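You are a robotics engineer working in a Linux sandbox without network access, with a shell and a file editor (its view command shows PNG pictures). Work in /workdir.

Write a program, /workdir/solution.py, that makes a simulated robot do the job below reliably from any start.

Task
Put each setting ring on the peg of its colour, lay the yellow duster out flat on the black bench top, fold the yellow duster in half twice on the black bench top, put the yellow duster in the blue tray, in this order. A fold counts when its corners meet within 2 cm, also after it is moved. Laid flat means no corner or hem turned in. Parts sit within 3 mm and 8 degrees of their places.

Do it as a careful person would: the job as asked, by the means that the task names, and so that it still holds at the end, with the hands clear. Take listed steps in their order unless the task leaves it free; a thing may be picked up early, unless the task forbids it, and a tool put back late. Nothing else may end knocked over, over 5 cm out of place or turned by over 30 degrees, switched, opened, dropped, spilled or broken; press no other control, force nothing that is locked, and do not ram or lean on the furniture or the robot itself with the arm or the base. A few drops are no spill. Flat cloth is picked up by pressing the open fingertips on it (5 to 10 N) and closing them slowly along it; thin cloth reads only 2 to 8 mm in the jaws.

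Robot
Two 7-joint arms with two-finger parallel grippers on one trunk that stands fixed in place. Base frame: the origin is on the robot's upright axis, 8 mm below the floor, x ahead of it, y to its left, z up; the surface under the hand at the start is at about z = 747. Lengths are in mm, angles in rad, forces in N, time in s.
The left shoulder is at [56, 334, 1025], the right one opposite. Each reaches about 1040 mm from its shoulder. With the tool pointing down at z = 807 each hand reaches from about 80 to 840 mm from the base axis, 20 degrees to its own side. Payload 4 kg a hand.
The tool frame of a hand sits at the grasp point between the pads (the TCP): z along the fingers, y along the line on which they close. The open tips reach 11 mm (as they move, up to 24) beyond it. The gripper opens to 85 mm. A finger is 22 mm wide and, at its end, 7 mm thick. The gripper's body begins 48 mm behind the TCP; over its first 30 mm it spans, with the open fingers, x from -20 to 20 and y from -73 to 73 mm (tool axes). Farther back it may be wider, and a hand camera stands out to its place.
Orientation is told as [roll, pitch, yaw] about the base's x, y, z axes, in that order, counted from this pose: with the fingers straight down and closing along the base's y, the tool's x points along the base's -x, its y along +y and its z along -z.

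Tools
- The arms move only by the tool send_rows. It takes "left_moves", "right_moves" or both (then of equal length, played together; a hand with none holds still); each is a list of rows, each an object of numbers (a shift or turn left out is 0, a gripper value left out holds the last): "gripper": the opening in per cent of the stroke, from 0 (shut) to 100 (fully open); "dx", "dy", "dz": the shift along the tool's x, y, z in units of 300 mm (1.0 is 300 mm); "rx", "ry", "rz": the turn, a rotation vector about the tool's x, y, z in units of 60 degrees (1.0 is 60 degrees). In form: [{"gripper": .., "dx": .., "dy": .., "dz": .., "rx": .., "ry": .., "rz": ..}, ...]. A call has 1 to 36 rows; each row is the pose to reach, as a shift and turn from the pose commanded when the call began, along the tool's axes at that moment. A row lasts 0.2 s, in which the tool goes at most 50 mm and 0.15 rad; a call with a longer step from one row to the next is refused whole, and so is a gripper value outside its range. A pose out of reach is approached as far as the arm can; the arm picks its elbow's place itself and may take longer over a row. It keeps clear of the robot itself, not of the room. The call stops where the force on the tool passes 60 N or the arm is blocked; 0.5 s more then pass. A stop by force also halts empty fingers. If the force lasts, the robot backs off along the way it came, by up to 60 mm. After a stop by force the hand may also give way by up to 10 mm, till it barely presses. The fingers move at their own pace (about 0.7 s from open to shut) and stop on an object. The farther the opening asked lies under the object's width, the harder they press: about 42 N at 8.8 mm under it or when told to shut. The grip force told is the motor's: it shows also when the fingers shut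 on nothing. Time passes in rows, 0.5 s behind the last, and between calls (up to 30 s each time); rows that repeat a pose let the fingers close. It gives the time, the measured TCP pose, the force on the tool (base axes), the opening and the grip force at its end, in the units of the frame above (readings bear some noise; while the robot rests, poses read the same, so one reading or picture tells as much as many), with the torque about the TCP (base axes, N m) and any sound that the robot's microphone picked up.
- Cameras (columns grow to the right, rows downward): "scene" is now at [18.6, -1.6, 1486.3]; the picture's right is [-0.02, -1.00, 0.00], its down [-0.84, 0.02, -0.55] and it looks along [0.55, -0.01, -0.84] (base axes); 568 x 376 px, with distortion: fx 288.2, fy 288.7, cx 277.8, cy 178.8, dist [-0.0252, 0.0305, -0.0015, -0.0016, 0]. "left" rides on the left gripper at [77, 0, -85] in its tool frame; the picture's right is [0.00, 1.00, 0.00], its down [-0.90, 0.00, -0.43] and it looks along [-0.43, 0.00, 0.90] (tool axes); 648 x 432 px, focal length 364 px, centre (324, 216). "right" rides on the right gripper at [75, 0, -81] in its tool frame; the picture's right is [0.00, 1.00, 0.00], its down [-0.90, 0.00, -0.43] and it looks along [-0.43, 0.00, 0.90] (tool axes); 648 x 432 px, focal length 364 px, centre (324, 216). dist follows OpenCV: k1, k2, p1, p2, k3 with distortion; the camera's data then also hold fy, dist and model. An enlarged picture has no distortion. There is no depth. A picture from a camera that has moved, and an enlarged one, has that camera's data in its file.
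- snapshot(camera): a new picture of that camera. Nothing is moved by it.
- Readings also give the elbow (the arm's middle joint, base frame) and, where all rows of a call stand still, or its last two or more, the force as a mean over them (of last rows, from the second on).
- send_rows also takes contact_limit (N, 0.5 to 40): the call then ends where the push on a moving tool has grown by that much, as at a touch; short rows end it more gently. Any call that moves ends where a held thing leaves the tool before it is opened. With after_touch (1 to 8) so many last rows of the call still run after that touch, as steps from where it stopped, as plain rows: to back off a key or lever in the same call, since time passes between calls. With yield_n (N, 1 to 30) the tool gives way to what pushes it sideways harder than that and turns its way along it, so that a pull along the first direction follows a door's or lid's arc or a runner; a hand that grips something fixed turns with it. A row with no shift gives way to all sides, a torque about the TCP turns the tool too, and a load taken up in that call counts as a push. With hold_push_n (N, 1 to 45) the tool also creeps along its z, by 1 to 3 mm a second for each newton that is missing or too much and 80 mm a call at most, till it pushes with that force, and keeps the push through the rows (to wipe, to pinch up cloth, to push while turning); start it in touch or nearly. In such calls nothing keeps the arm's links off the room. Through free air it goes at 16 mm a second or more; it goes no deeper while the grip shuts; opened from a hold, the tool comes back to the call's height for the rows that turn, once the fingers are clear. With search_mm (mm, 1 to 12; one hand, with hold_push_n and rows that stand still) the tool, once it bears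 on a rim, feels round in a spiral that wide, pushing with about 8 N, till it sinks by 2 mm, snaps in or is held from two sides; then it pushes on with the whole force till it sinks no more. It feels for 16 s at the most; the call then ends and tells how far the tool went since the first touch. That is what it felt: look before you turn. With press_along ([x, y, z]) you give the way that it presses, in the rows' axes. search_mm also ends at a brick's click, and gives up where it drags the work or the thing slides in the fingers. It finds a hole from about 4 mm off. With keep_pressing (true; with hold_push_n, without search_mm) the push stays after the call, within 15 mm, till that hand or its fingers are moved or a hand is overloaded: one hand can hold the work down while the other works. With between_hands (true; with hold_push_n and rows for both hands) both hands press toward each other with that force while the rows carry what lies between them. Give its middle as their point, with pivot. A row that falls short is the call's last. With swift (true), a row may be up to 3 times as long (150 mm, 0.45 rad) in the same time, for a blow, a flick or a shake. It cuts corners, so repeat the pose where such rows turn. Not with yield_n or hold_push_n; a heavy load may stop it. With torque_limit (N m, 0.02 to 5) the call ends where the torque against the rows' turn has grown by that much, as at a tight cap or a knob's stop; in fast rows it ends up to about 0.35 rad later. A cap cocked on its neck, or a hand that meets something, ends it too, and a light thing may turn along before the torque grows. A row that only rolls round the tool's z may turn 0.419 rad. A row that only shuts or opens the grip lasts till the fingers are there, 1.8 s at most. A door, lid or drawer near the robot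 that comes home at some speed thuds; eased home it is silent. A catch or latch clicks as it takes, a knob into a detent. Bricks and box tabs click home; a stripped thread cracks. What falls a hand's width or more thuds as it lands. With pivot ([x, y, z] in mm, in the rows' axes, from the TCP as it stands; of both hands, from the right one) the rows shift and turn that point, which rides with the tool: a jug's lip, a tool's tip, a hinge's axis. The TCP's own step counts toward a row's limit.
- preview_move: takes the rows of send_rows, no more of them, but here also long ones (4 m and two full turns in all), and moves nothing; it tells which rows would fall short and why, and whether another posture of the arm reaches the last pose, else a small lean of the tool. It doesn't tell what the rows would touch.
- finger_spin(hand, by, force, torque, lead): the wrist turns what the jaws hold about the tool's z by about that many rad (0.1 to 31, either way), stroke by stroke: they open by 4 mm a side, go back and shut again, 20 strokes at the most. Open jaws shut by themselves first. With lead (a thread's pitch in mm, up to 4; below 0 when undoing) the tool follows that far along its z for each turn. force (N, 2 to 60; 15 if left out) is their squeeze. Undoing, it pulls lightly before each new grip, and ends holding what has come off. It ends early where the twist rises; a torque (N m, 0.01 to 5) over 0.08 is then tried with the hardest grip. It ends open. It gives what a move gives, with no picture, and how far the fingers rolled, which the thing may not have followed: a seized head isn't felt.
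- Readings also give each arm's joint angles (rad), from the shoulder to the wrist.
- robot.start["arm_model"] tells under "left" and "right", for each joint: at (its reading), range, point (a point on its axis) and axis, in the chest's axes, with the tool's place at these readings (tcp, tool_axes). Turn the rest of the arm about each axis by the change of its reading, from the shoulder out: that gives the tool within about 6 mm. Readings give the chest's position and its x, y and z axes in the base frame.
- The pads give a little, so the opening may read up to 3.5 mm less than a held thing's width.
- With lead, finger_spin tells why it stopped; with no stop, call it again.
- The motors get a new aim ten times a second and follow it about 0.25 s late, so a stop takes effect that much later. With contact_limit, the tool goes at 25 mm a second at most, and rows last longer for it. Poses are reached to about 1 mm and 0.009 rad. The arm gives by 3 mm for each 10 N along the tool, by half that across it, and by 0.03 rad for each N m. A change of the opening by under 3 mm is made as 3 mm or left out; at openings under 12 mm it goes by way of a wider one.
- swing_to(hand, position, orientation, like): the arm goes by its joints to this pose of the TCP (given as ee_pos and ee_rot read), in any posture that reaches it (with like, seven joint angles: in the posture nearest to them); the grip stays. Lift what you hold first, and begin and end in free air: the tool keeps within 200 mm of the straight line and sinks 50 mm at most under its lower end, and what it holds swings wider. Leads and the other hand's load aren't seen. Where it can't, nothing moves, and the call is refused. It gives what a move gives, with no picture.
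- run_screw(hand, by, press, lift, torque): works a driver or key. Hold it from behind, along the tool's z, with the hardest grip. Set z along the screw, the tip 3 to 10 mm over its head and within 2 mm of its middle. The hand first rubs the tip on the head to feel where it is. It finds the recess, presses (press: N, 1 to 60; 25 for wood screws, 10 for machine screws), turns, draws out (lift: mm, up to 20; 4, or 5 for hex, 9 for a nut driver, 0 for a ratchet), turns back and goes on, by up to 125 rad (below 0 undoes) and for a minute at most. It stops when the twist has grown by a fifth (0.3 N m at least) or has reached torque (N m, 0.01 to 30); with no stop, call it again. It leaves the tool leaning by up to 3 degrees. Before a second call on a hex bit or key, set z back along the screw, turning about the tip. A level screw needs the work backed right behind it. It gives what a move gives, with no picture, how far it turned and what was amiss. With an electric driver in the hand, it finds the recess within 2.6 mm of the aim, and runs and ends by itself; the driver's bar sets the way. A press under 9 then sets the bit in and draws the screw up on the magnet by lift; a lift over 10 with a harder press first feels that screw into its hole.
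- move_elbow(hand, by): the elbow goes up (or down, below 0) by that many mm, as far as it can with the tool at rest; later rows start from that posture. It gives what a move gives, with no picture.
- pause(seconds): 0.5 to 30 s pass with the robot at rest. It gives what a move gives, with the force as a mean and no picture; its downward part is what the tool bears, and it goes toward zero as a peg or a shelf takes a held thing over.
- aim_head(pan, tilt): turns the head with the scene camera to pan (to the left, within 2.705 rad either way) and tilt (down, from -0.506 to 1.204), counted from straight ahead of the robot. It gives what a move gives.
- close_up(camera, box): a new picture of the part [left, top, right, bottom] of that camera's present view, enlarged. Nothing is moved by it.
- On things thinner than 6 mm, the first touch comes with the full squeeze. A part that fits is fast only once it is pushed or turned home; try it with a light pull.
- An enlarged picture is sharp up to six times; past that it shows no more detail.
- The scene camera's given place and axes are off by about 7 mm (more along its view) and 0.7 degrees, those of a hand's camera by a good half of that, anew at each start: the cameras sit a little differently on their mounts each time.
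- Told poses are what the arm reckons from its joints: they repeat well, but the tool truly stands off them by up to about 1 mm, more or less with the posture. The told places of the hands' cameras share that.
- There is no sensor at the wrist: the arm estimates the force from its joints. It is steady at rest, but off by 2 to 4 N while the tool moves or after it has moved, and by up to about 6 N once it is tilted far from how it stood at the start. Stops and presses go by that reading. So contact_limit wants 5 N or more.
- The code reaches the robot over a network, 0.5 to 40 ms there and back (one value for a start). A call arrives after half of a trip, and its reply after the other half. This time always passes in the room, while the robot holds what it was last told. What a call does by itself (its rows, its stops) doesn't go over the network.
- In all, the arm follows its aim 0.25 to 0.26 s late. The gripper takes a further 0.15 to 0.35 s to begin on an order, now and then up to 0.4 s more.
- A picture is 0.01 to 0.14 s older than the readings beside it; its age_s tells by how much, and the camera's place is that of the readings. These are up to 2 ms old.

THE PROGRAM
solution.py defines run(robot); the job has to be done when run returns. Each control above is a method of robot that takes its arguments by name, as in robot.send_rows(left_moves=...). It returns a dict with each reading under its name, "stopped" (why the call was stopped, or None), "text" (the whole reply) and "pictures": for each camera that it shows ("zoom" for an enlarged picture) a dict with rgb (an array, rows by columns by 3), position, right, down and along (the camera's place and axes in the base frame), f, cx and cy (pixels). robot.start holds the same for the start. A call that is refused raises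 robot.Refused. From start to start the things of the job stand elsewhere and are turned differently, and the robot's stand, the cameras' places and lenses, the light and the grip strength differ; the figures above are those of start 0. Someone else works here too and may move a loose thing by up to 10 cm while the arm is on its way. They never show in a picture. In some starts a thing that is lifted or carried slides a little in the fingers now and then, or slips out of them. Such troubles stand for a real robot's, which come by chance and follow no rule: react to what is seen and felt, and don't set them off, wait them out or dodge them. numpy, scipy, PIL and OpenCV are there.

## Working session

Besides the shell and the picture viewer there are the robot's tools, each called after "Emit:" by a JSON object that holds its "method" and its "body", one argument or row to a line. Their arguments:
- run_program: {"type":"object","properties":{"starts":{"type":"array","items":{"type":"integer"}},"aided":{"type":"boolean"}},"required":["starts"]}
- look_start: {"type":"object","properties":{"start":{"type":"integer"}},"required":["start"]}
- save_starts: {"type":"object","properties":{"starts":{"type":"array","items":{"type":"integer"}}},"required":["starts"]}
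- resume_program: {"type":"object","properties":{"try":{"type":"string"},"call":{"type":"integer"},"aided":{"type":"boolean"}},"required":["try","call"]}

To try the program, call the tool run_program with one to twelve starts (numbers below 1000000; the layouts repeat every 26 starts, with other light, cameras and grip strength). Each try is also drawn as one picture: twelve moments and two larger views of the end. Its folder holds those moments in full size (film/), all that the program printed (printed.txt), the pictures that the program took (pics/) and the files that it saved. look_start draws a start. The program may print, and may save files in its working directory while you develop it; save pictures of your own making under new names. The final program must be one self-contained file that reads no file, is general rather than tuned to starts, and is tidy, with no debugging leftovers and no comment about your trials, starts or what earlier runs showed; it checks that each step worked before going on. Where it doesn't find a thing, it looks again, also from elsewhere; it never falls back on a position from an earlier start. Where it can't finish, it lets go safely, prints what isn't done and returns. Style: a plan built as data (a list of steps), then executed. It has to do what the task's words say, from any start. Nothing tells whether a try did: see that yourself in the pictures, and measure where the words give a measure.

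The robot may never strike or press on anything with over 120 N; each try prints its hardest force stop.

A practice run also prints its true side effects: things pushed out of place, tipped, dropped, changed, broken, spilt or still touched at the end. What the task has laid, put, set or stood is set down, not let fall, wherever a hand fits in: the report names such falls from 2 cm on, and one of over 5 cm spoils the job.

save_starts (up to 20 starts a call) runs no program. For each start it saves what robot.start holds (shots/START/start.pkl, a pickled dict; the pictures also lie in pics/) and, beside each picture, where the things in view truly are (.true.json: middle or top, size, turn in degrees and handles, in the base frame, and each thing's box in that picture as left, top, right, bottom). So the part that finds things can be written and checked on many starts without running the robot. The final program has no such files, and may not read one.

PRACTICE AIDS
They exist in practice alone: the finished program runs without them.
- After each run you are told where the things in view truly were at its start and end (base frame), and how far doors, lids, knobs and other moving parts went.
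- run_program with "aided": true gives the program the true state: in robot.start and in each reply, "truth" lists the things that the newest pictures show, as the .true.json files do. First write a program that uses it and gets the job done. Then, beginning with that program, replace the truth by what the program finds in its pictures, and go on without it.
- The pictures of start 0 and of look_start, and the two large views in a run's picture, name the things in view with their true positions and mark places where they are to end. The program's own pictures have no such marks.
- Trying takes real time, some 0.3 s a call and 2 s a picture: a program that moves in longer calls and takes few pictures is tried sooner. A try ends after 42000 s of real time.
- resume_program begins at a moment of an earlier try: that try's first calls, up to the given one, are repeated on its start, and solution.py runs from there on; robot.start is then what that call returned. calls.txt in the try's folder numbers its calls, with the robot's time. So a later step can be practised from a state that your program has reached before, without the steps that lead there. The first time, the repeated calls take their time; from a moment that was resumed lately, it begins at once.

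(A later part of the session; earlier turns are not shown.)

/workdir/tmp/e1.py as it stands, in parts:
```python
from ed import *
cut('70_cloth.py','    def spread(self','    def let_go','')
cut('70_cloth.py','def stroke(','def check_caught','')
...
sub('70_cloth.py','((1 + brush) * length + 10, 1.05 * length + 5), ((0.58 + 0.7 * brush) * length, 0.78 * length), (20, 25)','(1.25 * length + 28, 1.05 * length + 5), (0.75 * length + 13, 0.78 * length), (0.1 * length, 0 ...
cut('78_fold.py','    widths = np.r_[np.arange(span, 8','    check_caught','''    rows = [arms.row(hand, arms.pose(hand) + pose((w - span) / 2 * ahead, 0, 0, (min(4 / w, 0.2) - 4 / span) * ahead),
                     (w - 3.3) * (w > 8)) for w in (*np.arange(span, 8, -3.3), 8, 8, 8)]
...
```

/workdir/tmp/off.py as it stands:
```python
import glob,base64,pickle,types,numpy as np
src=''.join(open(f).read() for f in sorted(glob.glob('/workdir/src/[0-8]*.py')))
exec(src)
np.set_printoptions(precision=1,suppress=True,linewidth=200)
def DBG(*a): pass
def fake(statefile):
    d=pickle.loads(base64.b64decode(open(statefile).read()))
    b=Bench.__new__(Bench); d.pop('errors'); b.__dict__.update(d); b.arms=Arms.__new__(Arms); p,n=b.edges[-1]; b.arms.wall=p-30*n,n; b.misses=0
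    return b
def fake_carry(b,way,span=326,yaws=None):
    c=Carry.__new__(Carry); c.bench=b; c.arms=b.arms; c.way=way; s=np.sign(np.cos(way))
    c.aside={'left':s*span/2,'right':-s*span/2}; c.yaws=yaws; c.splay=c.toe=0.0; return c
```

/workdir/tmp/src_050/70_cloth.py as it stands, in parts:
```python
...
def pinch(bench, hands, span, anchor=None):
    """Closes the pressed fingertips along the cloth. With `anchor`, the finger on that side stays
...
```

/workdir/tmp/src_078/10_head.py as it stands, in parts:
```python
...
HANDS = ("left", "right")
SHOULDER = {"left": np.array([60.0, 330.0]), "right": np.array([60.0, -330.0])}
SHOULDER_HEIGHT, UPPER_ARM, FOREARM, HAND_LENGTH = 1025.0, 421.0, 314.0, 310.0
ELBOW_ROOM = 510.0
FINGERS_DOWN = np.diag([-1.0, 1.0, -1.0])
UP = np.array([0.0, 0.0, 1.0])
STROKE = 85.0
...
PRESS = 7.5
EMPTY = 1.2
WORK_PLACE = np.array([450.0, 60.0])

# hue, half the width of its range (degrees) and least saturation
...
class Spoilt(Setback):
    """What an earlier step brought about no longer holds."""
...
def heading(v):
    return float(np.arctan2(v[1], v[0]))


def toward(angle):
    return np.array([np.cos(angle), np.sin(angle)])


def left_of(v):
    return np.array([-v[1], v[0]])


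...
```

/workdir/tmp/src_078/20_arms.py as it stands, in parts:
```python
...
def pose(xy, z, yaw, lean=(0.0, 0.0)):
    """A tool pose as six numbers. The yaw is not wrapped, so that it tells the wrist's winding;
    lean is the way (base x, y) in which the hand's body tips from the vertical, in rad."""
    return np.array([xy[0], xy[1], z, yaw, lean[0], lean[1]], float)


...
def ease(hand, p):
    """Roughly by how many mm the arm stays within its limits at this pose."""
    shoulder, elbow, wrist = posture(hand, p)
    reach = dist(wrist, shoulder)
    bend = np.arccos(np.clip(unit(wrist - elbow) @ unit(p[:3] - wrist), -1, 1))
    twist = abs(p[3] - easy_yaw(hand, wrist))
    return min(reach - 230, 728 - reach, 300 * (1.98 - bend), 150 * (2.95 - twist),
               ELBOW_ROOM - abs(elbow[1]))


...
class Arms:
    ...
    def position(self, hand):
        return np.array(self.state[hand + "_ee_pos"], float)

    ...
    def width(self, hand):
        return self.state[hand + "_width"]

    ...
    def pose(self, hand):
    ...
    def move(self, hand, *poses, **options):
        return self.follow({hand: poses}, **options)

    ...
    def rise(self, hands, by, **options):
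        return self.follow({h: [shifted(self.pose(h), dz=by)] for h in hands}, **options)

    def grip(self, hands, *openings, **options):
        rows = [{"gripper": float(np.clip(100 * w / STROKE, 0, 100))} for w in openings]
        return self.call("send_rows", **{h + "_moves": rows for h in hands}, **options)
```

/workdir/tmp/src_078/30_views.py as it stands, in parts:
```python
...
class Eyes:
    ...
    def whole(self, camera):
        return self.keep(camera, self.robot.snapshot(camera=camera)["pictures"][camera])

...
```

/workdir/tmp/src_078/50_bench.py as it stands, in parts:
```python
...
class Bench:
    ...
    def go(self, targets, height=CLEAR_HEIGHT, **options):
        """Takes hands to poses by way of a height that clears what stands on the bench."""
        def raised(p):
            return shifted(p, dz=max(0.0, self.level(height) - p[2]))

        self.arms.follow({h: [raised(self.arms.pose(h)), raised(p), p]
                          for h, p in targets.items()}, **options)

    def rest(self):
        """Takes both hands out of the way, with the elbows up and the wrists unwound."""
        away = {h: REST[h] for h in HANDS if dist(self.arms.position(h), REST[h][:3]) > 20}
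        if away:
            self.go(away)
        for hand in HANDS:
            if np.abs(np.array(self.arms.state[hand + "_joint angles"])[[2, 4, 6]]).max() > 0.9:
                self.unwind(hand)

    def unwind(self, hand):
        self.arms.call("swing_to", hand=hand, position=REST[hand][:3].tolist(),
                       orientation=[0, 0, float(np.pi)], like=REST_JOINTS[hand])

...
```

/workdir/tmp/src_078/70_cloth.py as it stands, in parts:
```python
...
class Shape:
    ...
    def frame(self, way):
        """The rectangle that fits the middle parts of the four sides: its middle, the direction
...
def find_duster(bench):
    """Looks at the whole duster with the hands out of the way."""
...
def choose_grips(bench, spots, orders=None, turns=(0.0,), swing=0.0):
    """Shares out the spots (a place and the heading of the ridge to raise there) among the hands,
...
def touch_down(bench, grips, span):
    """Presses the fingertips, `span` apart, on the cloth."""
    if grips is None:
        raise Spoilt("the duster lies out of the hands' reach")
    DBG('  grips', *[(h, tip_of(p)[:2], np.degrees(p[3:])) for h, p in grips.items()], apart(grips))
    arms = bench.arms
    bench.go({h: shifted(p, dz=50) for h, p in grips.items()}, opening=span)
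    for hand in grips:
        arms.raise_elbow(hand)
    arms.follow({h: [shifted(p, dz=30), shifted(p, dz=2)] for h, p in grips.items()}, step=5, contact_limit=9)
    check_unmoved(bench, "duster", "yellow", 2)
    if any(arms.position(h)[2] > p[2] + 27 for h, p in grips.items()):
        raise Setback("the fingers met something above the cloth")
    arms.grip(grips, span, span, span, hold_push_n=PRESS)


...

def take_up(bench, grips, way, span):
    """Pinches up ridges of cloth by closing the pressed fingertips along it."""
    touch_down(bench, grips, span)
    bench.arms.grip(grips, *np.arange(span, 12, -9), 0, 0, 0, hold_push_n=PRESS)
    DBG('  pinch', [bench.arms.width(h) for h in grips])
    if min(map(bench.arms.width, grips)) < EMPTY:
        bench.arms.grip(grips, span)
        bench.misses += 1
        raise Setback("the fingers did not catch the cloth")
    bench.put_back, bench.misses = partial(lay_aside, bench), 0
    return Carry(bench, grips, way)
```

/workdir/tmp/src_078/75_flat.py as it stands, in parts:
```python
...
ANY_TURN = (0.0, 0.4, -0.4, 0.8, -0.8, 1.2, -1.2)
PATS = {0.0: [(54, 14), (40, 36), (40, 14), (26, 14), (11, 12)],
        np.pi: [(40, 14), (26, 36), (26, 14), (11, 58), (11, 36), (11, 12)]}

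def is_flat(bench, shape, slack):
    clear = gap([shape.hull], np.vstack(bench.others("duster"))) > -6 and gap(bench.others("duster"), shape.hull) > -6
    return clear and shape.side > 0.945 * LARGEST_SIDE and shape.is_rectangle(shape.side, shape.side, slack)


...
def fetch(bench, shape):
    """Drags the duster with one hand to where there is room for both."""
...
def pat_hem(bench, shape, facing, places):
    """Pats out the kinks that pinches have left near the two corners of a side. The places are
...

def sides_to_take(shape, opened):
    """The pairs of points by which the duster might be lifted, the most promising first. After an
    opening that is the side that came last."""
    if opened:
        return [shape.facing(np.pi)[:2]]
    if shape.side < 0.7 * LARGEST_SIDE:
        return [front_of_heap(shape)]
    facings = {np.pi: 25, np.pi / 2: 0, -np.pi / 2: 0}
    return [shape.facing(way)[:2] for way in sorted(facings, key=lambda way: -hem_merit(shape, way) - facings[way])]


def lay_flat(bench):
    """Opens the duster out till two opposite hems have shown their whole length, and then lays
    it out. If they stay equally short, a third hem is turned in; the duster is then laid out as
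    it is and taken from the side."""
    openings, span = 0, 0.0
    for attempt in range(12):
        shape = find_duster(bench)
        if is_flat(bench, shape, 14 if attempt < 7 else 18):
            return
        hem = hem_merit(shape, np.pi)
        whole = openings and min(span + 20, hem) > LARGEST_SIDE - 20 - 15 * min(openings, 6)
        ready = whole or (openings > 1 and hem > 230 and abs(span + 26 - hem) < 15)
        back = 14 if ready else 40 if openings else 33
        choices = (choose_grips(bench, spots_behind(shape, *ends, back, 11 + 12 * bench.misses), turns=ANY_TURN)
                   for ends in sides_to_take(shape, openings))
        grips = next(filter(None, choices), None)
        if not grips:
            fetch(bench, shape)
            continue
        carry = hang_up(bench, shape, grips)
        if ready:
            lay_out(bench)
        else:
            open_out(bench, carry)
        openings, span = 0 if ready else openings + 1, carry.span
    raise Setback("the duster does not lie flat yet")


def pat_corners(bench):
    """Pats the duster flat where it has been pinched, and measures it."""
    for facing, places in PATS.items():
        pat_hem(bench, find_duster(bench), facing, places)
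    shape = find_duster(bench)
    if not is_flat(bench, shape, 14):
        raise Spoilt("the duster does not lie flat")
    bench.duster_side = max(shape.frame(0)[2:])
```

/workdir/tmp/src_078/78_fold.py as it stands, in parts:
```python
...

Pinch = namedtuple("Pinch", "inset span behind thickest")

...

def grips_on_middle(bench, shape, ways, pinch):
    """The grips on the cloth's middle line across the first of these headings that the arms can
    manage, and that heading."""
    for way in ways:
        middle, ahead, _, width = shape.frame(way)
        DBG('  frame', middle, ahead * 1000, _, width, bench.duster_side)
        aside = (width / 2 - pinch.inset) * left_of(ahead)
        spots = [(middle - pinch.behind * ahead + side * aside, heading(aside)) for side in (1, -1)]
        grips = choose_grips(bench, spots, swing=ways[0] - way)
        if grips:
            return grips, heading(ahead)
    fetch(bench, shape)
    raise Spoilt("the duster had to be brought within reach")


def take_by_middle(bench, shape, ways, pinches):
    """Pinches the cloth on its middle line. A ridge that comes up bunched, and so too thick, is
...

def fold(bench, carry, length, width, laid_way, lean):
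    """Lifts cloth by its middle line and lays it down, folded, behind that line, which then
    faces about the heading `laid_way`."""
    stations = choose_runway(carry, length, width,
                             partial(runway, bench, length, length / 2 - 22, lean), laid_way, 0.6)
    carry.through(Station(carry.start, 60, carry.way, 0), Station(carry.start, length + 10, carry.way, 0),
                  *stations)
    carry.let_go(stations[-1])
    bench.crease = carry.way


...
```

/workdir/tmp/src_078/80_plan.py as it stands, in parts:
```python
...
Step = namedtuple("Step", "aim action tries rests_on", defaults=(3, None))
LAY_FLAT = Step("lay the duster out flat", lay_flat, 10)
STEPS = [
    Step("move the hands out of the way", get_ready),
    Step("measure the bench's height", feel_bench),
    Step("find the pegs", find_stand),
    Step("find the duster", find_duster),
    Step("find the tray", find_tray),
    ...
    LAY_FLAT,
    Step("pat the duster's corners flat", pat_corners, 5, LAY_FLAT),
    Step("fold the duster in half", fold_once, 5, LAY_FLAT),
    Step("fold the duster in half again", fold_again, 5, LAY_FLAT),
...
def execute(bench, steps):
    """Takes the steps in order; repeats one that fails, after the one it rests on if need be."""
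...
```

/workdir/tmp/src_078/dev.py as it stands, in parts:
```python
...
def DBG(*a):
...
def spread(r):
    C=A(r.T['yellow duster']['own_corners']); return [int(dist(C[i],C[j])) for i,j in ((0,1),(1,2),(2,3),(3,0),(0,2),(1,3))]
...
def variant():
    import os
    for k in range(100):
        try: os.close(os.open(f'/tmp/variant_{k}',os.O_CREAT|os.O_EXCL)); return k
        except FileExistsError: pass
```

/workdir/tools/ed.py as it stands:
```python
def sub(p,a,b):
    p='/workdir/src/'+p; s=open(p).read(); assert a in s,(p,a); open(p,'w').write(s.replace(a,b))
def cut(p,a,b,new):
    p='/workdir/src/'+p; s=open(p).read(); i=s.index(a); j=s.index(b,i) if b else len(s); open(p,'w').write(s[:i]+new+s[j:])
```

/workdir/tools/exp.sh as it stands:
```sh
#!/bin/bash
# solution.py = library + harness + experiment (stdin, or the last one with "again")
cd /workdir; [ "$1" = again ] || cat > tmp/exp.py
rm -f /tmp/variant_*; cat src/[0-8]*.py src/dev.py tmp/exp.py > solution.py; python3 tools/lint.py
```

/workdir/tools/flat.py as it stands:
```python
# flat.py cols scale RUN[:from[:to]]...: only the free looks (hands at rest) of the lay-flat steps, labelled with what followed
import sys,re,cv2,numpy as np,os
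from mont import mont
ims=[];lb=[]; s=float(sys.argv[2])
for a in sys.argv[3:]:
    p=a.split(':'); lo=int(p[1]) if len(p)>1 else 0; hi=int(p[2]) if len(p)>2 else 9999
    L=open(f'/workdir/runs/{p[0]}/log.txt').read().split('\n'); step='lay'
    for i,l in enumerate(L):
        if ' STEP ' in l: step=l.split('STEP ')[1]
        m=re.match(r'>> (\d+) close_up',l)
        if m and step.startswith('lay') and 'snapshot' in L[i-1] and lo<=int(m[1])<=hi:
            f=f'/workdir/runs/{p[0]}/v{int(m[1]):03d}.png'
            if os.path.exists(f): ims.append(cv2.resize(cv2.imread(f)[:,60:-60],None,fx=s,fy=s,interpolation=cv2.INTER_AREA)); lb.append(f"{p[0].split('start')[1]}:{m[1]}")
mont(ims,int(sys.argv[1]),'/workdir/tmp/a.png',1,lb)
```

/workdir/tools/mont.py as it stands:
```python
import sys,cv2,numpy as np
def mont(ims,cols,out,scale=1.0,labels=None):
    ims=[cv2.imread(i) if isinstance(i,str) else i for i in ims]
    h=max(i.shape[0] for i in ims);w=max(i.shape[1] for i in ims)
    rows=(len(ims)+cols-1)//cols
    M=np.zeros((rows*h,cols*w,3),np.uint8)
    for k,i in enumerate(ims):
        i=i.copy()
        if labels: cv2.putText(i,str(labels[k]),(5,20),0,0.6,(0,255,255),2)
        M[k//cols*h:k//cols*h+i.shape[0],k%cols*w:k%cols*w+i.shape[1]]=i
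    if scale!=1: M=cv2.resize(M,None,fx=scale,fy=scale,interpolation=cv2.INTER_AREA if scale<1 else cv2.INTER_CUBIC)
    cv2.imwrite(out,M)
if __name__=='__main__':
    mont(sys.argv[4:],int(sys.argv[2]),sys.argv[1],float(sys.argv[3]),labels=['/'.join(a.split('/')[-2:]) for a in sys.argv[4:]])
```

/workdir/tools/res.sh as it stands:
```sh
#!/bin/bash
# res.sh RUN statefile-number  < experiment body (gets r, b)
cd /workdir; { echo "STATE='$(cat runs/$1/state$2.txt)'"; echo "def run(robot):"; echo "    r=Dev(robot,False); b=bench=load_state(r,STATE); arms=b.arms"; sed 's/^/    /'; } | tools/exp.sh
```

View /workdir/tmp/a.png

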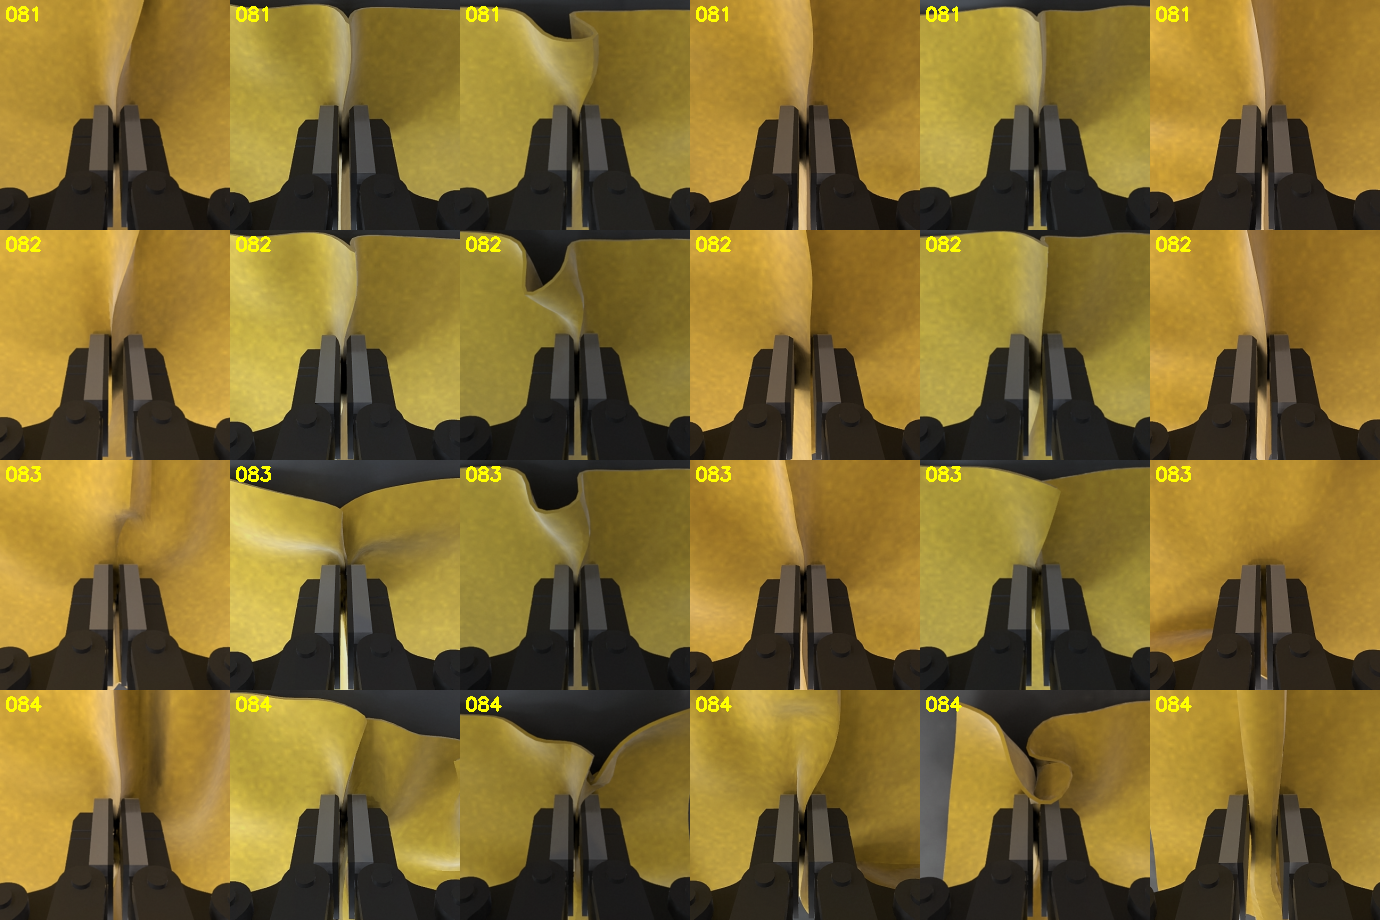

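```bash
cd /workdir && export PYTHONPATH=$PYTHONPATH:tools && tools/res.sh 078_start66 164 <<'X'
k=variant(); span,step,chew=[(40,3.2,13),(40,40,13),(34,11,13)][k]; press=7.5
print(span,step,chew)
for at,inset in ((-3,50),(65,50),(-70,50),(120,50),(-120,50)):
    sh=find_duster(b); middle,ahead,L,W=sh.frame(-np.pi/2); aside=(W/2-inset)*left_of(ahead)
    grips=choose_grips(b,[(middle+at*ahead+s*aside,heading(aside)) for s in (1,-1)])
    touch_down(b,grips,span)
    C=r.C.copy()
    arms.grip(grips,*np.arange(span,11,-step),0,0,0,hold_push_n=press); W=[[arms.width(h) for h in HANDS]]
    for _ in range(3):
        thick=[h for h in HANDS if arms.width(h)>2.9]
        if not thick: break
        arms.grip(thick,chew,0,0); W.append([arms.width(h) for h in HANDS])
    b.eyes.whole('scene'); d=((r.C-C)@ahead).round()
    arms.rise(HANDS,12); print(at,W,d,[arms.width(h) for h in HANDS]); arms.rise(HANDS,-7); arms.grip(HANDS,20); arms.rise(HANDS,50)
X
```

```text
(no output)
```

Emit:
{"method": "resume_program", "body": {
  "try": "078_start66",
  "call": 164,
  "aided": true
}}

```text
start 66: the program ran to its end; ended at 403 s after 70 calls; force stops 0; side effects: none; picture: runs/085_start66/film.png
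truly, at the start (base frame, mm): wooden peg stand middle [782.0, 269.0, 768.0], turned -66.0 degrees; white-banded setting ring middle [505.0, 34.0, 756.0], turned -17.0 degrees; blue-banded setting ring middle [599.0, 357.0, 756.0], turned 52.0 degrees; green-banded setting ring middle [665.0, 415.0, 756.0], turned 0.0 degrees; red-banded setting ring middle [473.0, 92.0, 756.0], turned -71.0 degrees; yellow duster middle [704.0, -37.0, 766.0], its own corners [[630.0, -11.0, 750.0], [610.0, -136.0, 750.0], [755.0, -22.0, 750.0], [707.0, 117.0, 754.0]], 27% lying open; black bench top top [645.0, -54.0, 749.0], turned -86.0 degrees; tray top [741.0, -383.0, 753.0], turned -81.0 degrees; blue tray middle [741.0, -383.0, 761.0], turned -81.0 degrees
truly, at the end (base frame, mm): wooden peg stand middle [781.0, 269.0, 768.0], turned -66.0 degrees; white-banded setting ring middle [747.0, 346.0, 774.0], turned -20.0 degrees; yellow duster middle [441.0, 76.0, 752.0], its own corners [[609.0, 244.0, 750.0], [619.0, -76.0, 750.0], [275.0, -95.0, 750.0], [268.0, 229.0, 752.0]], 90% lying open; tray top [741.0, -383.0, 753.0], turned -81.0 degrees
40 3.2 13
-3 [[2.4, 2.1]] [ 15. -20. -15.  14.] [2.4, 2.1]
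65 [[2.4, 3.5], [2.4, 2.1]] [ -3. -11. -13.   0.] [2.4, 2.1]
-70 [[3.5, 2.4], [2.4, 2.4]] [31. -3.  0. 12.] [2.4, 2.4]
120 [[2.4, 2.8]] [-6. -6. -7.  0.] [2.4, 2.8]
-120 [[2.4, 2.4]] [ 6.  0. -1. 13.] [2.4, 2.4]
```

Emit:
{"method": "resume_program", "body": {
  "try": "078_start66",
  "call": 164,
  "aided": true
}}

```text
start 66: the program ran to its end; ended at 385 s after 71 calls; force stops 0; side effects: none; picture: runs/086_start66/film.png
truly, at the start (base frame, mm): wooden peg stand middle [782.0, 269.0, 768.0], turned -66.0 degrees; white-banded setting ring middle [505.0, 34.0, 756.0], turned -17.0 degrees; blue-banded setting ring middle [599.0, 357.0, 756.0], turned 52.0 degrees; green-banded setting ring middle [665.0, 415.0, 756.0], turned 0.0 degrees; red-banded setting ring middle [473.0, 92.0, 756.0], turned -71.0 degrees; yellow duster middle [704.0, -37.0, 766.0], its own corners [[630.0, -11.0, 750.0], [610.0, -136.0, 750.0], [755.0, -22.0, 750.0], [707.0, 117.0, 754.0]], 27% lying open; black bench top top [645.0, -54.0, 749.0], turned -86.0 degrees; tray top [741.0, -383.0, 753.0], turned -81.0 degrees; blue tray middle [741.0, -383.0, 761.0], turned -81.0 degrees
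truly, at the end (base frame, mm): wooden peg stand middle [781.0, 269.0, 768.0], turned -66.0 degrees; white-banded setting ring middle [747.0, 346.0, 774.0], turned -20.0 degrees; yellow duster middle [444.0, 74.0, 752.0], its own corners [[609.0, 242.0, 751.0], [616.0, -81.0, 750.0], [278.0, -99.0, 750.0], [268.0, 226.0, 750.0]], 90% lying open; tray top [741.0, -383.0, 753.0], turned -81.0 degrees
40 40 13
-3 [[3.8, 2.8], [2.1, 2.8]] [ 15. -20. -15.   8.] [2.1, 2.4]
65 [[2.1, 5.2], [2.1, 2.1]] [ -3. -12. -13.   0.] [2.1, 2.1]
-70 [[2.1, 2.1]] [29. -3.  0. 11.] [2.1, 2.1]
120 [[3.8, 2.8], [2.1, 2.8]] [-7. -9. -3.  1.] [2.1, 2.4]
-120 [[2.4, 2.1]] [11.  1. -1. 12.] [2.4, 2.1]
```

Emit:
{"method": "resume_program", "body": {
  "try": "078_start66",
  "call": 164,
  "aided": true
}}

```text
start 66: the program ran to its end; ended at 391 s after 68 calls; force stops 0; side effects: none; picture: runs/087_start66/film.png
truly, at the start (base frame, mm): wooden peg stand middle [782.0, 269.0, 768.0], turned -66.0 degrees; white-banded setting ring middle [505.0, 34.0, 756.0], turned -17.0 degrees; blue-banded setting ring middle [599.0, 357.0, 756.0], turned 52.0 degrees; green-banded setting ring middle [665.0, 415.0, 756.0], turned 0.0 degrees; red-banded setting ring middle [473.0, 92.0, 756.0], turned -71.0 degrees; yellow duster middle [704.0, -37.0, 766.0], its own corners [[630.0, -11.0, 750.0], [610.0, -136.0, 750.0], [755.0, -22.0, 750.0], [707.0, 117.0, 754.0]], 27% lying open; black bench top top [645.0, -54.0, 749.0], turned -86.0 degrees; tray top [741.0, -383.0, 753.0], turned -81.0 degrees; blue tray middle [741.0, -383.0, 761.0], turned -81.0 degrees
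truly, at the end (base frame, mm): wooden peg stand middle [781.0, 269.0, 768.0], turned -66.0 degrees; white-banded setting ring middle [747.0, 346.0, 774.0], turned -20.0 degrees; yellow duster middle [437.0, 75.0, 752.0], its own corners [[590.0, 241.0, 771.0], [611.0, -81.0, 750.0], [276.0, -98.0, 750.0], [265.0, 226.0, 757.0]], 88% lying open; tray top [741.0, -383.0, 753.0], turned -81.0 degrees
34 11 13
-3 [[2.8, 2.4]] [ 13. -18. -15.  14.] [2.1, 2.4]
65 [[2.4, 2.8]] [ -2. -11. -26.   0.] [2.4, 2.4]
-70 [[2.1, 2.4]] [18.  1.  1. 14.] [2.1, 2.4]
120 [[2.1, 2.8]] [-8. -5. -2.  0.] [2.1, 2.8]
-120 [[1.8, 2.4]] [24.  1.  0.  4.] [1.8, 2.4]
```

```bash
cd /workdir && sed -n '/^def front_edge/,$p' src/40_finding.py; cat > tmp/t10.py <<'X'
exec(open('/workdir/tmp/off.py').read())
import re
T={55:(639,21,-92),59:(650,-135,-92),61:(627,-67,-88),62:(635,-117,-94),64:(639,17,-88),65:(643,-55,-94),66:(645,-54,-86),67:(712,-90,-94),79:(629,-133,-92),84:(641,14,-92)}
for s,(x,y,a) in T.items():
    b=fake(sorted(glob.glob(f'runs/078_start{s}/state*'))[0]); f=toward(np.radians(a+90)); l=left_of(f); c=np.array([x,y])
    pts=[[c-420*f+t*l for t in(-200,400)],[c+595*l+t*f for t in(-400,0)],[c-595*l+t*f for t in(-400,0)]]
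    print(s,[[round((p-e[0])@e[1]) for p in P] for P,e in zip(pts,b.edges)])
X
python3 tmp/t10.py
```

```text
def front_edge(plan):
    """A point on the bench's front edge and the way from there onto the bench. The top's front
    face shows as a thin dark line."""
    ys = np.arange(-330.0, 331.0, 10.0)
    xs = np.arange(150.0, 420.0)
    found = []
    for slope in np.arange(-0.3, 0.3, 0.004):
        lines = np.stack([xs[:, None] + slope * ys, np.tile(ys, (len(xs), 1))], axis=-1)
        shade = np.log(plan.sample(plan.value, lines) + 5)
        dip = np.median(np.minimum(shade[:-20], shade[20:]) - shade[10:-10], axis=1)
        found.append((dip.max(), xs[10 + dip.argmax()], slope))
    _, x, slope = max(found)
    return np.array([x + 5, 0.0]), unit([1.0, -slope])


def side_edge(plan, front, side):
    """A point on the bench's left (1) or right (-1) edge, beyond which all is brighter, and the
    way from there onto the bench."""
    point, inward = front
    outward, reach = side * left_of(inward), np.arange(250.0, 800.0, 4.0)
    lines = point + reach[:, None, None] * outward + np.arange(30.0, 750.0, 10.0)[:, None] * inward
    shade = np.percentile(plan.sample(plan.rgb[..., 1], lines), 45, axis=1)
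    beyond = np.r_[shade[:-1] > 1.6 * np.median(shade[:40]), True]
    return point + (reach[beyond.argmax()] - 25) * outward, -outward


def tops_of(plan, colour, height, least):
    """The corners of the tops of boxes of that colour and height, from a map of their level."""
    whole = ndimage.binary_fill_holes(plan.shaped(plan.coloured(colour), cv2.MORPH_CLOSE, 9))
    eye = plan.view.place
    foot = eye[:2] + (plan.grid - eye[:2]) * (1 - height / (eye[2] - plan.z + height))
    return [box_round(plan.grid[patch & (plan.sample(np.float32(patch), foot) > 0.5)])
            for patch in plan.patches(plan.shaped(whole, cv2.MORPH_OPEN, 9), least)]

55 [[2, 2], [-2, -2], [-10, -10]]
59 [[-1, 6], [-5, -1], [1, -3]]
61 [[2, 3], [-4, -4], [-12, -12]]
62 [[2, 1], [-2, -3], [-10, -9]]
64 [[-2, -1], [-4, -4], [-4, -4]]
65 [[1, 5], [-4, -2], [-12, -14]]
66 [[3, -1], [1, -1], [-13, -11]]
67 [[2, 8], [-5, -1], [-7, -11]]
79 [[4, 1], [0, -2], [-16, -14]]
84 [[0, 0], [1, 1], [-13, -13]]
```

```bash
cd /workdir && export PYTHONPATH=$PYTHONPATH:tools && python3 - <<'X'
from ed import *
sub('70_cloth.py','''def take_up(bench, grips, way, span):''','''def bite_again(arms, hands):
    """Eases and shuts again the fingers that a kink in the cloth props open."""
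    before = dict.fromkeys(hands, np.inf)
    for _ in range(3):
        before = {h: arms.width(h) for h in before if ONE_RIDGE < arms.width(h) < before[h] - 0.5}
        if before:
            arms.grip(before, 13, 0, 0)
            DBG('  bite', *before.items(), [arms.width(h) for h in hands])


def take_up(bench, grips, way, span):''')
sub('70_cloth.py','''hold_push_n=PRESS)
    DBG('  pinch\'''','''hold_push_n=PRESS)
    bite_again(bench.arms, grips)
    DBG('  pinch\'''')
sub('10_head.py','EMPTY = 1.2\n','EMPTY = 1.2\nONE_RIDGE = 3.0\n')
cut('78_fold.py','Pinch = namedtuple','def grips_on_middle','''Pinch = namedtuple("Pinch", "inset span behind")

FIRST_FOLD = Pinch(inset=50, span=38, behind=4.5)
SECOND_FOLD = Pinch(inset=31, span=63, behind=-0.5)


''')
cut('78_fold.py','def grips_on_middle','def fold(','''def take_by_middle(bench, shape, ways, pinch):
    """Pinches the cloth on its middle line across the first of these headings that the arms can
    manage. Hems stand up a little, and so seem to lie farther off than they do."""
    for way in ways:
        middle, ahead, _, width = shape.frame(way)
        DBG('  frame', middle, ahead * 1000, _, width, bench.duster_side)
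        middle = middle - [2.5, 0] - pinch.behind * ahead
        aside = (width / 2 - pinch.inset) * left_of(ahead)
        spots = [(middle + side * aside, heading(aside)) for side in (1, -1)]
        grips = choose_grips(bench, spots, swing=ways[0] - way)
        if grips:
            return take_up(bench, grips, heading(ahead), pinch.span)
    fetch(bench, shape)
    raise Spoilt("the duster had to be brought within reach")


''')
s=open('/workdir/src/75_flat.py').read()
s=s[:s.index('\n\ndef pat_corners')]
s=s.replace('''PATS = {0.0: [(54, 14), (40, 36), (40, 14), (26, 14), (11, 12)],
        np.pi: [(40, 14), (26, 36), (26, 14), (11, 58), (11, 36), (11, 12)]}''','''FAR_PATS = 0.0, [(54, 14), (40, 36), (40, 14), (26, 14), (11, 12)]
NEAR_PATS = np.pi, [(40, 14), (26, 36), (26, 14), (11, 58), (11, 36), (11, 12)]''')
s=s.replace('''def sides_to_take''','''def pat_corners(bench, shape):
    """Pats all four corners flat, a second time if need be, and returns the outline afterwards."""
    for _ in range(2):
        for facing, places in (FAR_PATS, NEAR_PATS):
            pat_hem(bench, shape, facing, places)
            shape = find_duster(bench)
        if is_flat(bench, shape, 9):
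            break
    return shape


def sides_to_take''')
s=s.replace('''        if is_flat(bench, shape, 14 if attempt < 7 else 18):
            return
''','''        if not openings and is_flat(bench, shape, 23):
            shape = pat_corners(bench, shape)
            if is_flat(bench, shape, max(10.5, 7 + attempt)):
                bench.duster_side = max(shape.frame(0)[2:])
                return
''')
open('/workdir/src/75_flat.py','w').write(s)
sub('80_plan.py','''    Step("pat the duster's corners flat", pat_corners, 5, LAY_FLAT),\n''','')
sub('20_arms.py','''               ELBOW_ROOM - abs(elbow[1]))''','''               ELBOW_ROOM - abs(elbow[1]), REACH_ACROSS + p[1] * np.sign(shoulder[1]))''')
sub('10_head.py','ELBOW_ROOM = 510.0\n','ELBOW_ROOM = 510.0\nREACH_ACROSS = 310.0\n')
sub('50_bench.py','''        if away:
            self.go(away)
        for hand''','''        if away:
            try:
                self.go(away)
            except Setback:
                self.disentangle(away)
        for hand''')
sub('50_bench.py','''    def unwind(self''','''    def disentangle(self, targets):
        """Takes arms that are in each other's way back one by one, feeling their way at first."""
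        for hand in sorted(targets, key=lambda h: self.arms.position(h)[1] * SHOULDER[h][1]):
            with contextlib.suppress(Setback):
                self.arms.move(hand, 0.7 * self.arms.pose(hand) + 0.3 * targets[hand], contact_limit=15)
            self.unwind(hand)

    def unwind(self''')
X
grep -n "def fetch" -A12 src/75_flat.py | head -3; tools/full.sh
```

```text
49:def fetch(bench, shape):
50-    """Drags the duster with one hand to where there is room for both."""
51-    middle, plan = free_middle(bench), shape.plan
```

```bash
cd /workdir && export PYTHONPATH=$PYTHONPATH:tools && grep -n "ring_hand\|ease(" src/60_rings.py; ls runs/078_start79/state* | head -3; tools/res.sh 078_start79 184 <<'X'
globals()['MOST']=240
execute(b,STEPS[-5:])
print(spread(r))
X
```

```text
45:            reach = min(ease(hand, p), ease(hand, shifted(p, dz=CLEAR_HEIGHT)))
60:    hand, top = bench.ring_hand, bench.z + RING_HEIGHT
108:    here = bench.arms.pose(bench.ring_hand)
114:    bench.arms.move(bench.ring_hand, *raised, goal, step=30)
121:    reach = np.linalg.norm(places - SHOULDER[bench.ring_hand], axis=1)
129:    arms, hand = bench.arms, bench.ring_hand
143:    arms, hand, foot = bench.arms, bench.ring_hand, bench.z + BLOCK_HEIGHT
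163:    arms, hand = bench.arms, bench.ring_hand
199:    return any(sits_on_peg(bench, bench.look_down(bench.ring_hand, bench.pegs[colour].xy, 200, spin), colour)
226:    arms, hand, radius = bench.arms, bench.ring_hand, bench.radii[colour]
287:    arms, hand, top = bench.arms, bench.ring_hand, bench.z + RING_HEIGHT
runs/078_start79/state118.txt
runs/078_start79/state184.txt
runs/078_start79/state186.txt
```

Emit:
{"method": "resume_program", "body": {
  "try": "078_start79",
  "call": 184,
  "aided": true
}}

```text
start 79: the program crashed; ended at 946 s after 241 calls; force stops 0; side effects: none; picture: runs/088_start79/film.png
truly, at the start (base frame, mm): wooden peg stand middle [647.0, 88.0, 759.0], turned -159.0 degrees; white-banded setting ring middle [449.0, 249.0, 747.0], turned -54.0 degrees; blue-banded setting ring middle [354.0, 320.0, 747.0], turned 133.0 degrees; green-banded setting ring middle [613.0, 334.0, 747.0], turned -107.0 degrees; red-banded setting ring middle [864.0, 133.0, 747.0], turned 12.0 degrees; yellow duster middle [693.0, -189.0, 762.0], its own corners [[619.0, -131.0, 740.0], [582.0, -246.0, 740.0], [770.0, -194.0, 742.0], [721.0, -86.0, 740.0]], 23% lying open; black bench top top [629.0, -133.0, 740.0], turned -92.0 degrees; tray top [598.0, -478.0, 744.0], turned -122.0 degrees; orange rubber stop middle [548.0, 596.0, 748.0], turned -92.0 degrees; brass thumb nut middle [613.0, 593.0, 748.0], turned -92.0 degrees; blue tray middle [598.0, -478.0, 752.0], turned -122.0 degrees
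truly, at the end (base frame, mm): wooden peg stand middle [646.0, 88.0, 759.0], turned -159.0 degrees; white-banded setting ring middle [726.0, 119.0, 765.0], turned -53.0 degrees; blue-banded setting ring middle [679.0, 101.0, 765.0], turned 115.0 degrees; green-banded setting ring middle [628.0, 82.0, 765.0], turned -125.0 degrees; red-banded setting ring middle [571.0, 60.0, 765.0], turned 3.0 degrees; yellow duster middle [412.0, 288.0, 741.0], its own corners [[219.0, 129.0, 745.0], [572.0, 100.0, 747.0], [607.0, 448.0, 742.0], [252.0, 478.0, 747.0]], 99% lying open; black bench top top [629.0, -133.0, 740.0], turned -92.0 degrees; tray top [598.0, -478.0, 744.0], turned -122.0 degrees; brass thumb nut middle [420.0, 651.0, 748.0], turned -92.0 degrees; blue tray middle [598.0, -478.0, 752.0], turned -122.0 degrees; orange rubber stop middle [548.0, 596.0, 748.0], turned -92.0 degrees; blue push knob middle [418.0, 721.0, 753.0], turned -92.0 degrees; brass thumb nut middle [613.0, 593.0, 748.0], turned -92.0 degrees
# 19 Could not lay the duster out flat this time: the duster slipped out of the fingers
# 111 Could not lay the duster out flat this time: the left hand fell short of its pose
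# 130 Could not lay the duster out flat this time: the left hand fell short of its pose
# 148 Could not lay the duster out flat this time: the left hand fell short of its pose
# 167 Could not lay the duster out flat this time: the left hand fell short of its pose
# 185 Could not lay the duster out flat this time: the left hand fell short of its pose
# 203 Could not lay the duster out flat this time: the left hand fell short of its pose
# 221 Could not lay the duster out flat this time: the left hand fell short of its pose
# 240 Could not lay the duster out flat this time: the left hand fell short of its pose
dev guard
```

```bash
cd /workdir && export PYTHONPATH=$PYTHONPATH:tools && sed -n '5,/^#19 SETBACK/p' runs/088_start79/log.txt | grep -v "hem \|close_up\|snapshot" | cut -c1-250; echo; sed -n '/^#10[0-9]   grips/,/^#111 SETBACK/p' runs/088_start79/log.txt | tail -12 | cut -c1-340; python3 tools/flat.py 5 0.5 088_start79:0:115
```

```text
>> 4 send_ 22 1s t339.6 | l [581.1, 412.2, 877.8] y178 F[-2.9, 1.6, -1.3] w34.4 e515 j-0.3 | r [234.5, 419.9, 868.3] y-47 F[-0.4, -1.3, 0.0] w34.4 e17 j0.9 right hand out of reach, approached as far as the arm can: row 1 (row 1: the arm would meet th
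>> 5 send_ 7 6s t350.2 | r [263.3, 173.9, 916.6] y-87 F[-0.8, -0.8, 1.0] w34.4 e-140 j0.5
>> 6 swing 0 2s t354.1 | r [330.1, -400.5, 1030.6] y180 F[1.5, -0.6, 1.7] w34.4 e-339 j0.2
>> 7 send_ 3 2s t358.2 | l [505.6, 408.9, 923.6] y178 F[-3.1, 2.0, 0.0] w34.4 e546 j-0.4
>> 8 swing 0 2s t362.3 | l [329.9, 400.2, 1029.7] y-180 F[-1.7, -0.3, 0.0] w34.4 e332 j0.2
#10 TRUE 0.86 [264, 352, 261, 348, 434, 442] [[237, 476, 744], [217, 212, 740], [569, 196, 740], [585, 457, 741]]
#10   grips ('left', [268.5, 464. ], [266.,  -0.,  -0.]) ('right', [248.2, 176.7], [266.,  -0.,  -0.]) 98.42
>> 11 send_ 18 2s t366.9 | l [267.8, 462.6, 813.6] y-94 F[-3.0, 0.1, 1.2] w38.5 e393 j-0.7 | r [247.7, 175.9, 809.3] y-94 F[1.1, 0.4, -0.4] w38.5 e-67 j0.1
>> 12 send_ 11 3s t369.6 | l [268.6, 463.8, 764.7] y-94 F[-0.9, -0.9, -0.5] w38.5 e442 j-0.6 | r [248.7, 176.4, 766.0] y-94 F[-0.3, -0.2, 0.4] w38.5 e-50 j0.1
#13   strayed 0.0
>> 14 send_ 3 4s t370.8 | l [269.2, 464.1, 763.5] y-94 F[-1.62, -1.32, 5.87] w38.9 e444 j-0.6 | r [248.9, 177.7, 764.2] y-94 F[0.44, -2.19, 5.27] w38.5 e-49 j0.1
>> 15 send_ 6 25s t377.9 | l [269.4, 464.5, 766.8] y-94 F[-2.77, -0.18, 7.88] w3.7 e439 j-0.6 | r [248.1, 178.7, 765.8] y-94 F[1.05, -1.81, 7.71] w3.3 e-49 j0.1
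>> 16 send_ 3 19s t385.6 | l [268.9, 464.2, 769.2] y-94 F[-1.54, -0.22, -0.69] w1.9 e436 j-0.6 | r [247.9, 178.9, 766.7] y-94 F[-0.08, -1.96, 1.77] w4.4 e-50 j0.1
#16   bite ('left', 3.7) ('right', 3.3) [1.9, 4.4]
#16   pinch [1.9, 4.4]
>> 17 send_ 4 4s t386.9 | l [268.2, 464.8, 827.8] y-94 F[-0.5, -1.5, -1.4] w1.9 e383 j-0.7 | r [249.0, 177.4, 828.2] y-94 F[2.0, -1.8, 0.3] w4.4 e-74 j0.1
>> 18 send_ 18 11s t391.1 | l [519.6, 141.7, 1142.7] y-90 F[-1.8, 1.2, 0.0] w1.9 e262 j-1.9 | r [520.4, -142.6, 1144.5] y-90 F[0.6, -0.7, 0.5] w4.4 e-291 j1.1
>> 19 send_ 7 6s t393.2 | l [519.4, 161.0, 1143.5] y-90 F[-2.1, 0.6, -0.4] w1.9 e270 j-1.9 | r [519.4, -159.3, 1143.7] y-90 F[0.6, -1.3, -0.4] w0.0 e-299 j1.1 stopped in row 7 (right hand): the held thing left the tool; the commanded pose is now the 
#19 SETBACK the duster slipped out of the fingers

#106   grips ('left', [294.6, 464.6], [264.4,  -0. ,  -0. ]) ('right', [262.7, 139.1], [264.4,  -0. ,  -0. ]) 133.53
>> 107 send_ 17 3s t617.8 | l [293.1, 463.5, 813.5] y-96 F[-0.9, 0.7, 0.5] w0.0 e396 j-0.8 | r [263.7, 139.5, 813.4] y-96 F[0.5, -1.1, -0.6] w0.0 e-91 j0.1
>> 108 send_ 11 3s t620.5 | l [295.0, 465.1, 765.1] y-95 F[-1.5, 0.7, 0.9] w0.0 e436 j-0.7 | r [263.0, 139.4, 765.1] y-96 F[1.4, -0.6, 2.4] w0.0 e-68 j0.1
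>> 109 close_up {'camera': 'scene', 'box': [46, 143, 315, 321]}
#109   strayed 0.0
>> 110 send_ 3 2s t621.7 | l [295.4, 465.1, 764.8] y-95 F[-2.63, 0.16, 6.37] w0.0 e436 j-0.7 | r [263.1, 140.0, 764.9] y-95 F[0.47, -2.74, 5.37] w0.0 e-68 j0.1
>> 111 send_ 31 17s t630.8 | l [263.0, 423.9, 779.7] y-95 F[-1.8, -0.2, 0.6] w0.0 e700 j-2.7 | r [238.0, 186.9, 769.1] y-95 F[-0.5, -1.1, 1.4] w0.0 e-42 j0.1 left hand out of reach, approached as far as the arm can: row 17 (row 17: joint 4 at its end (1 is at the shoulder); short by 11.0 mm and 0.0 rad)
#111 SETBACK the left hand fell short of its pose
```

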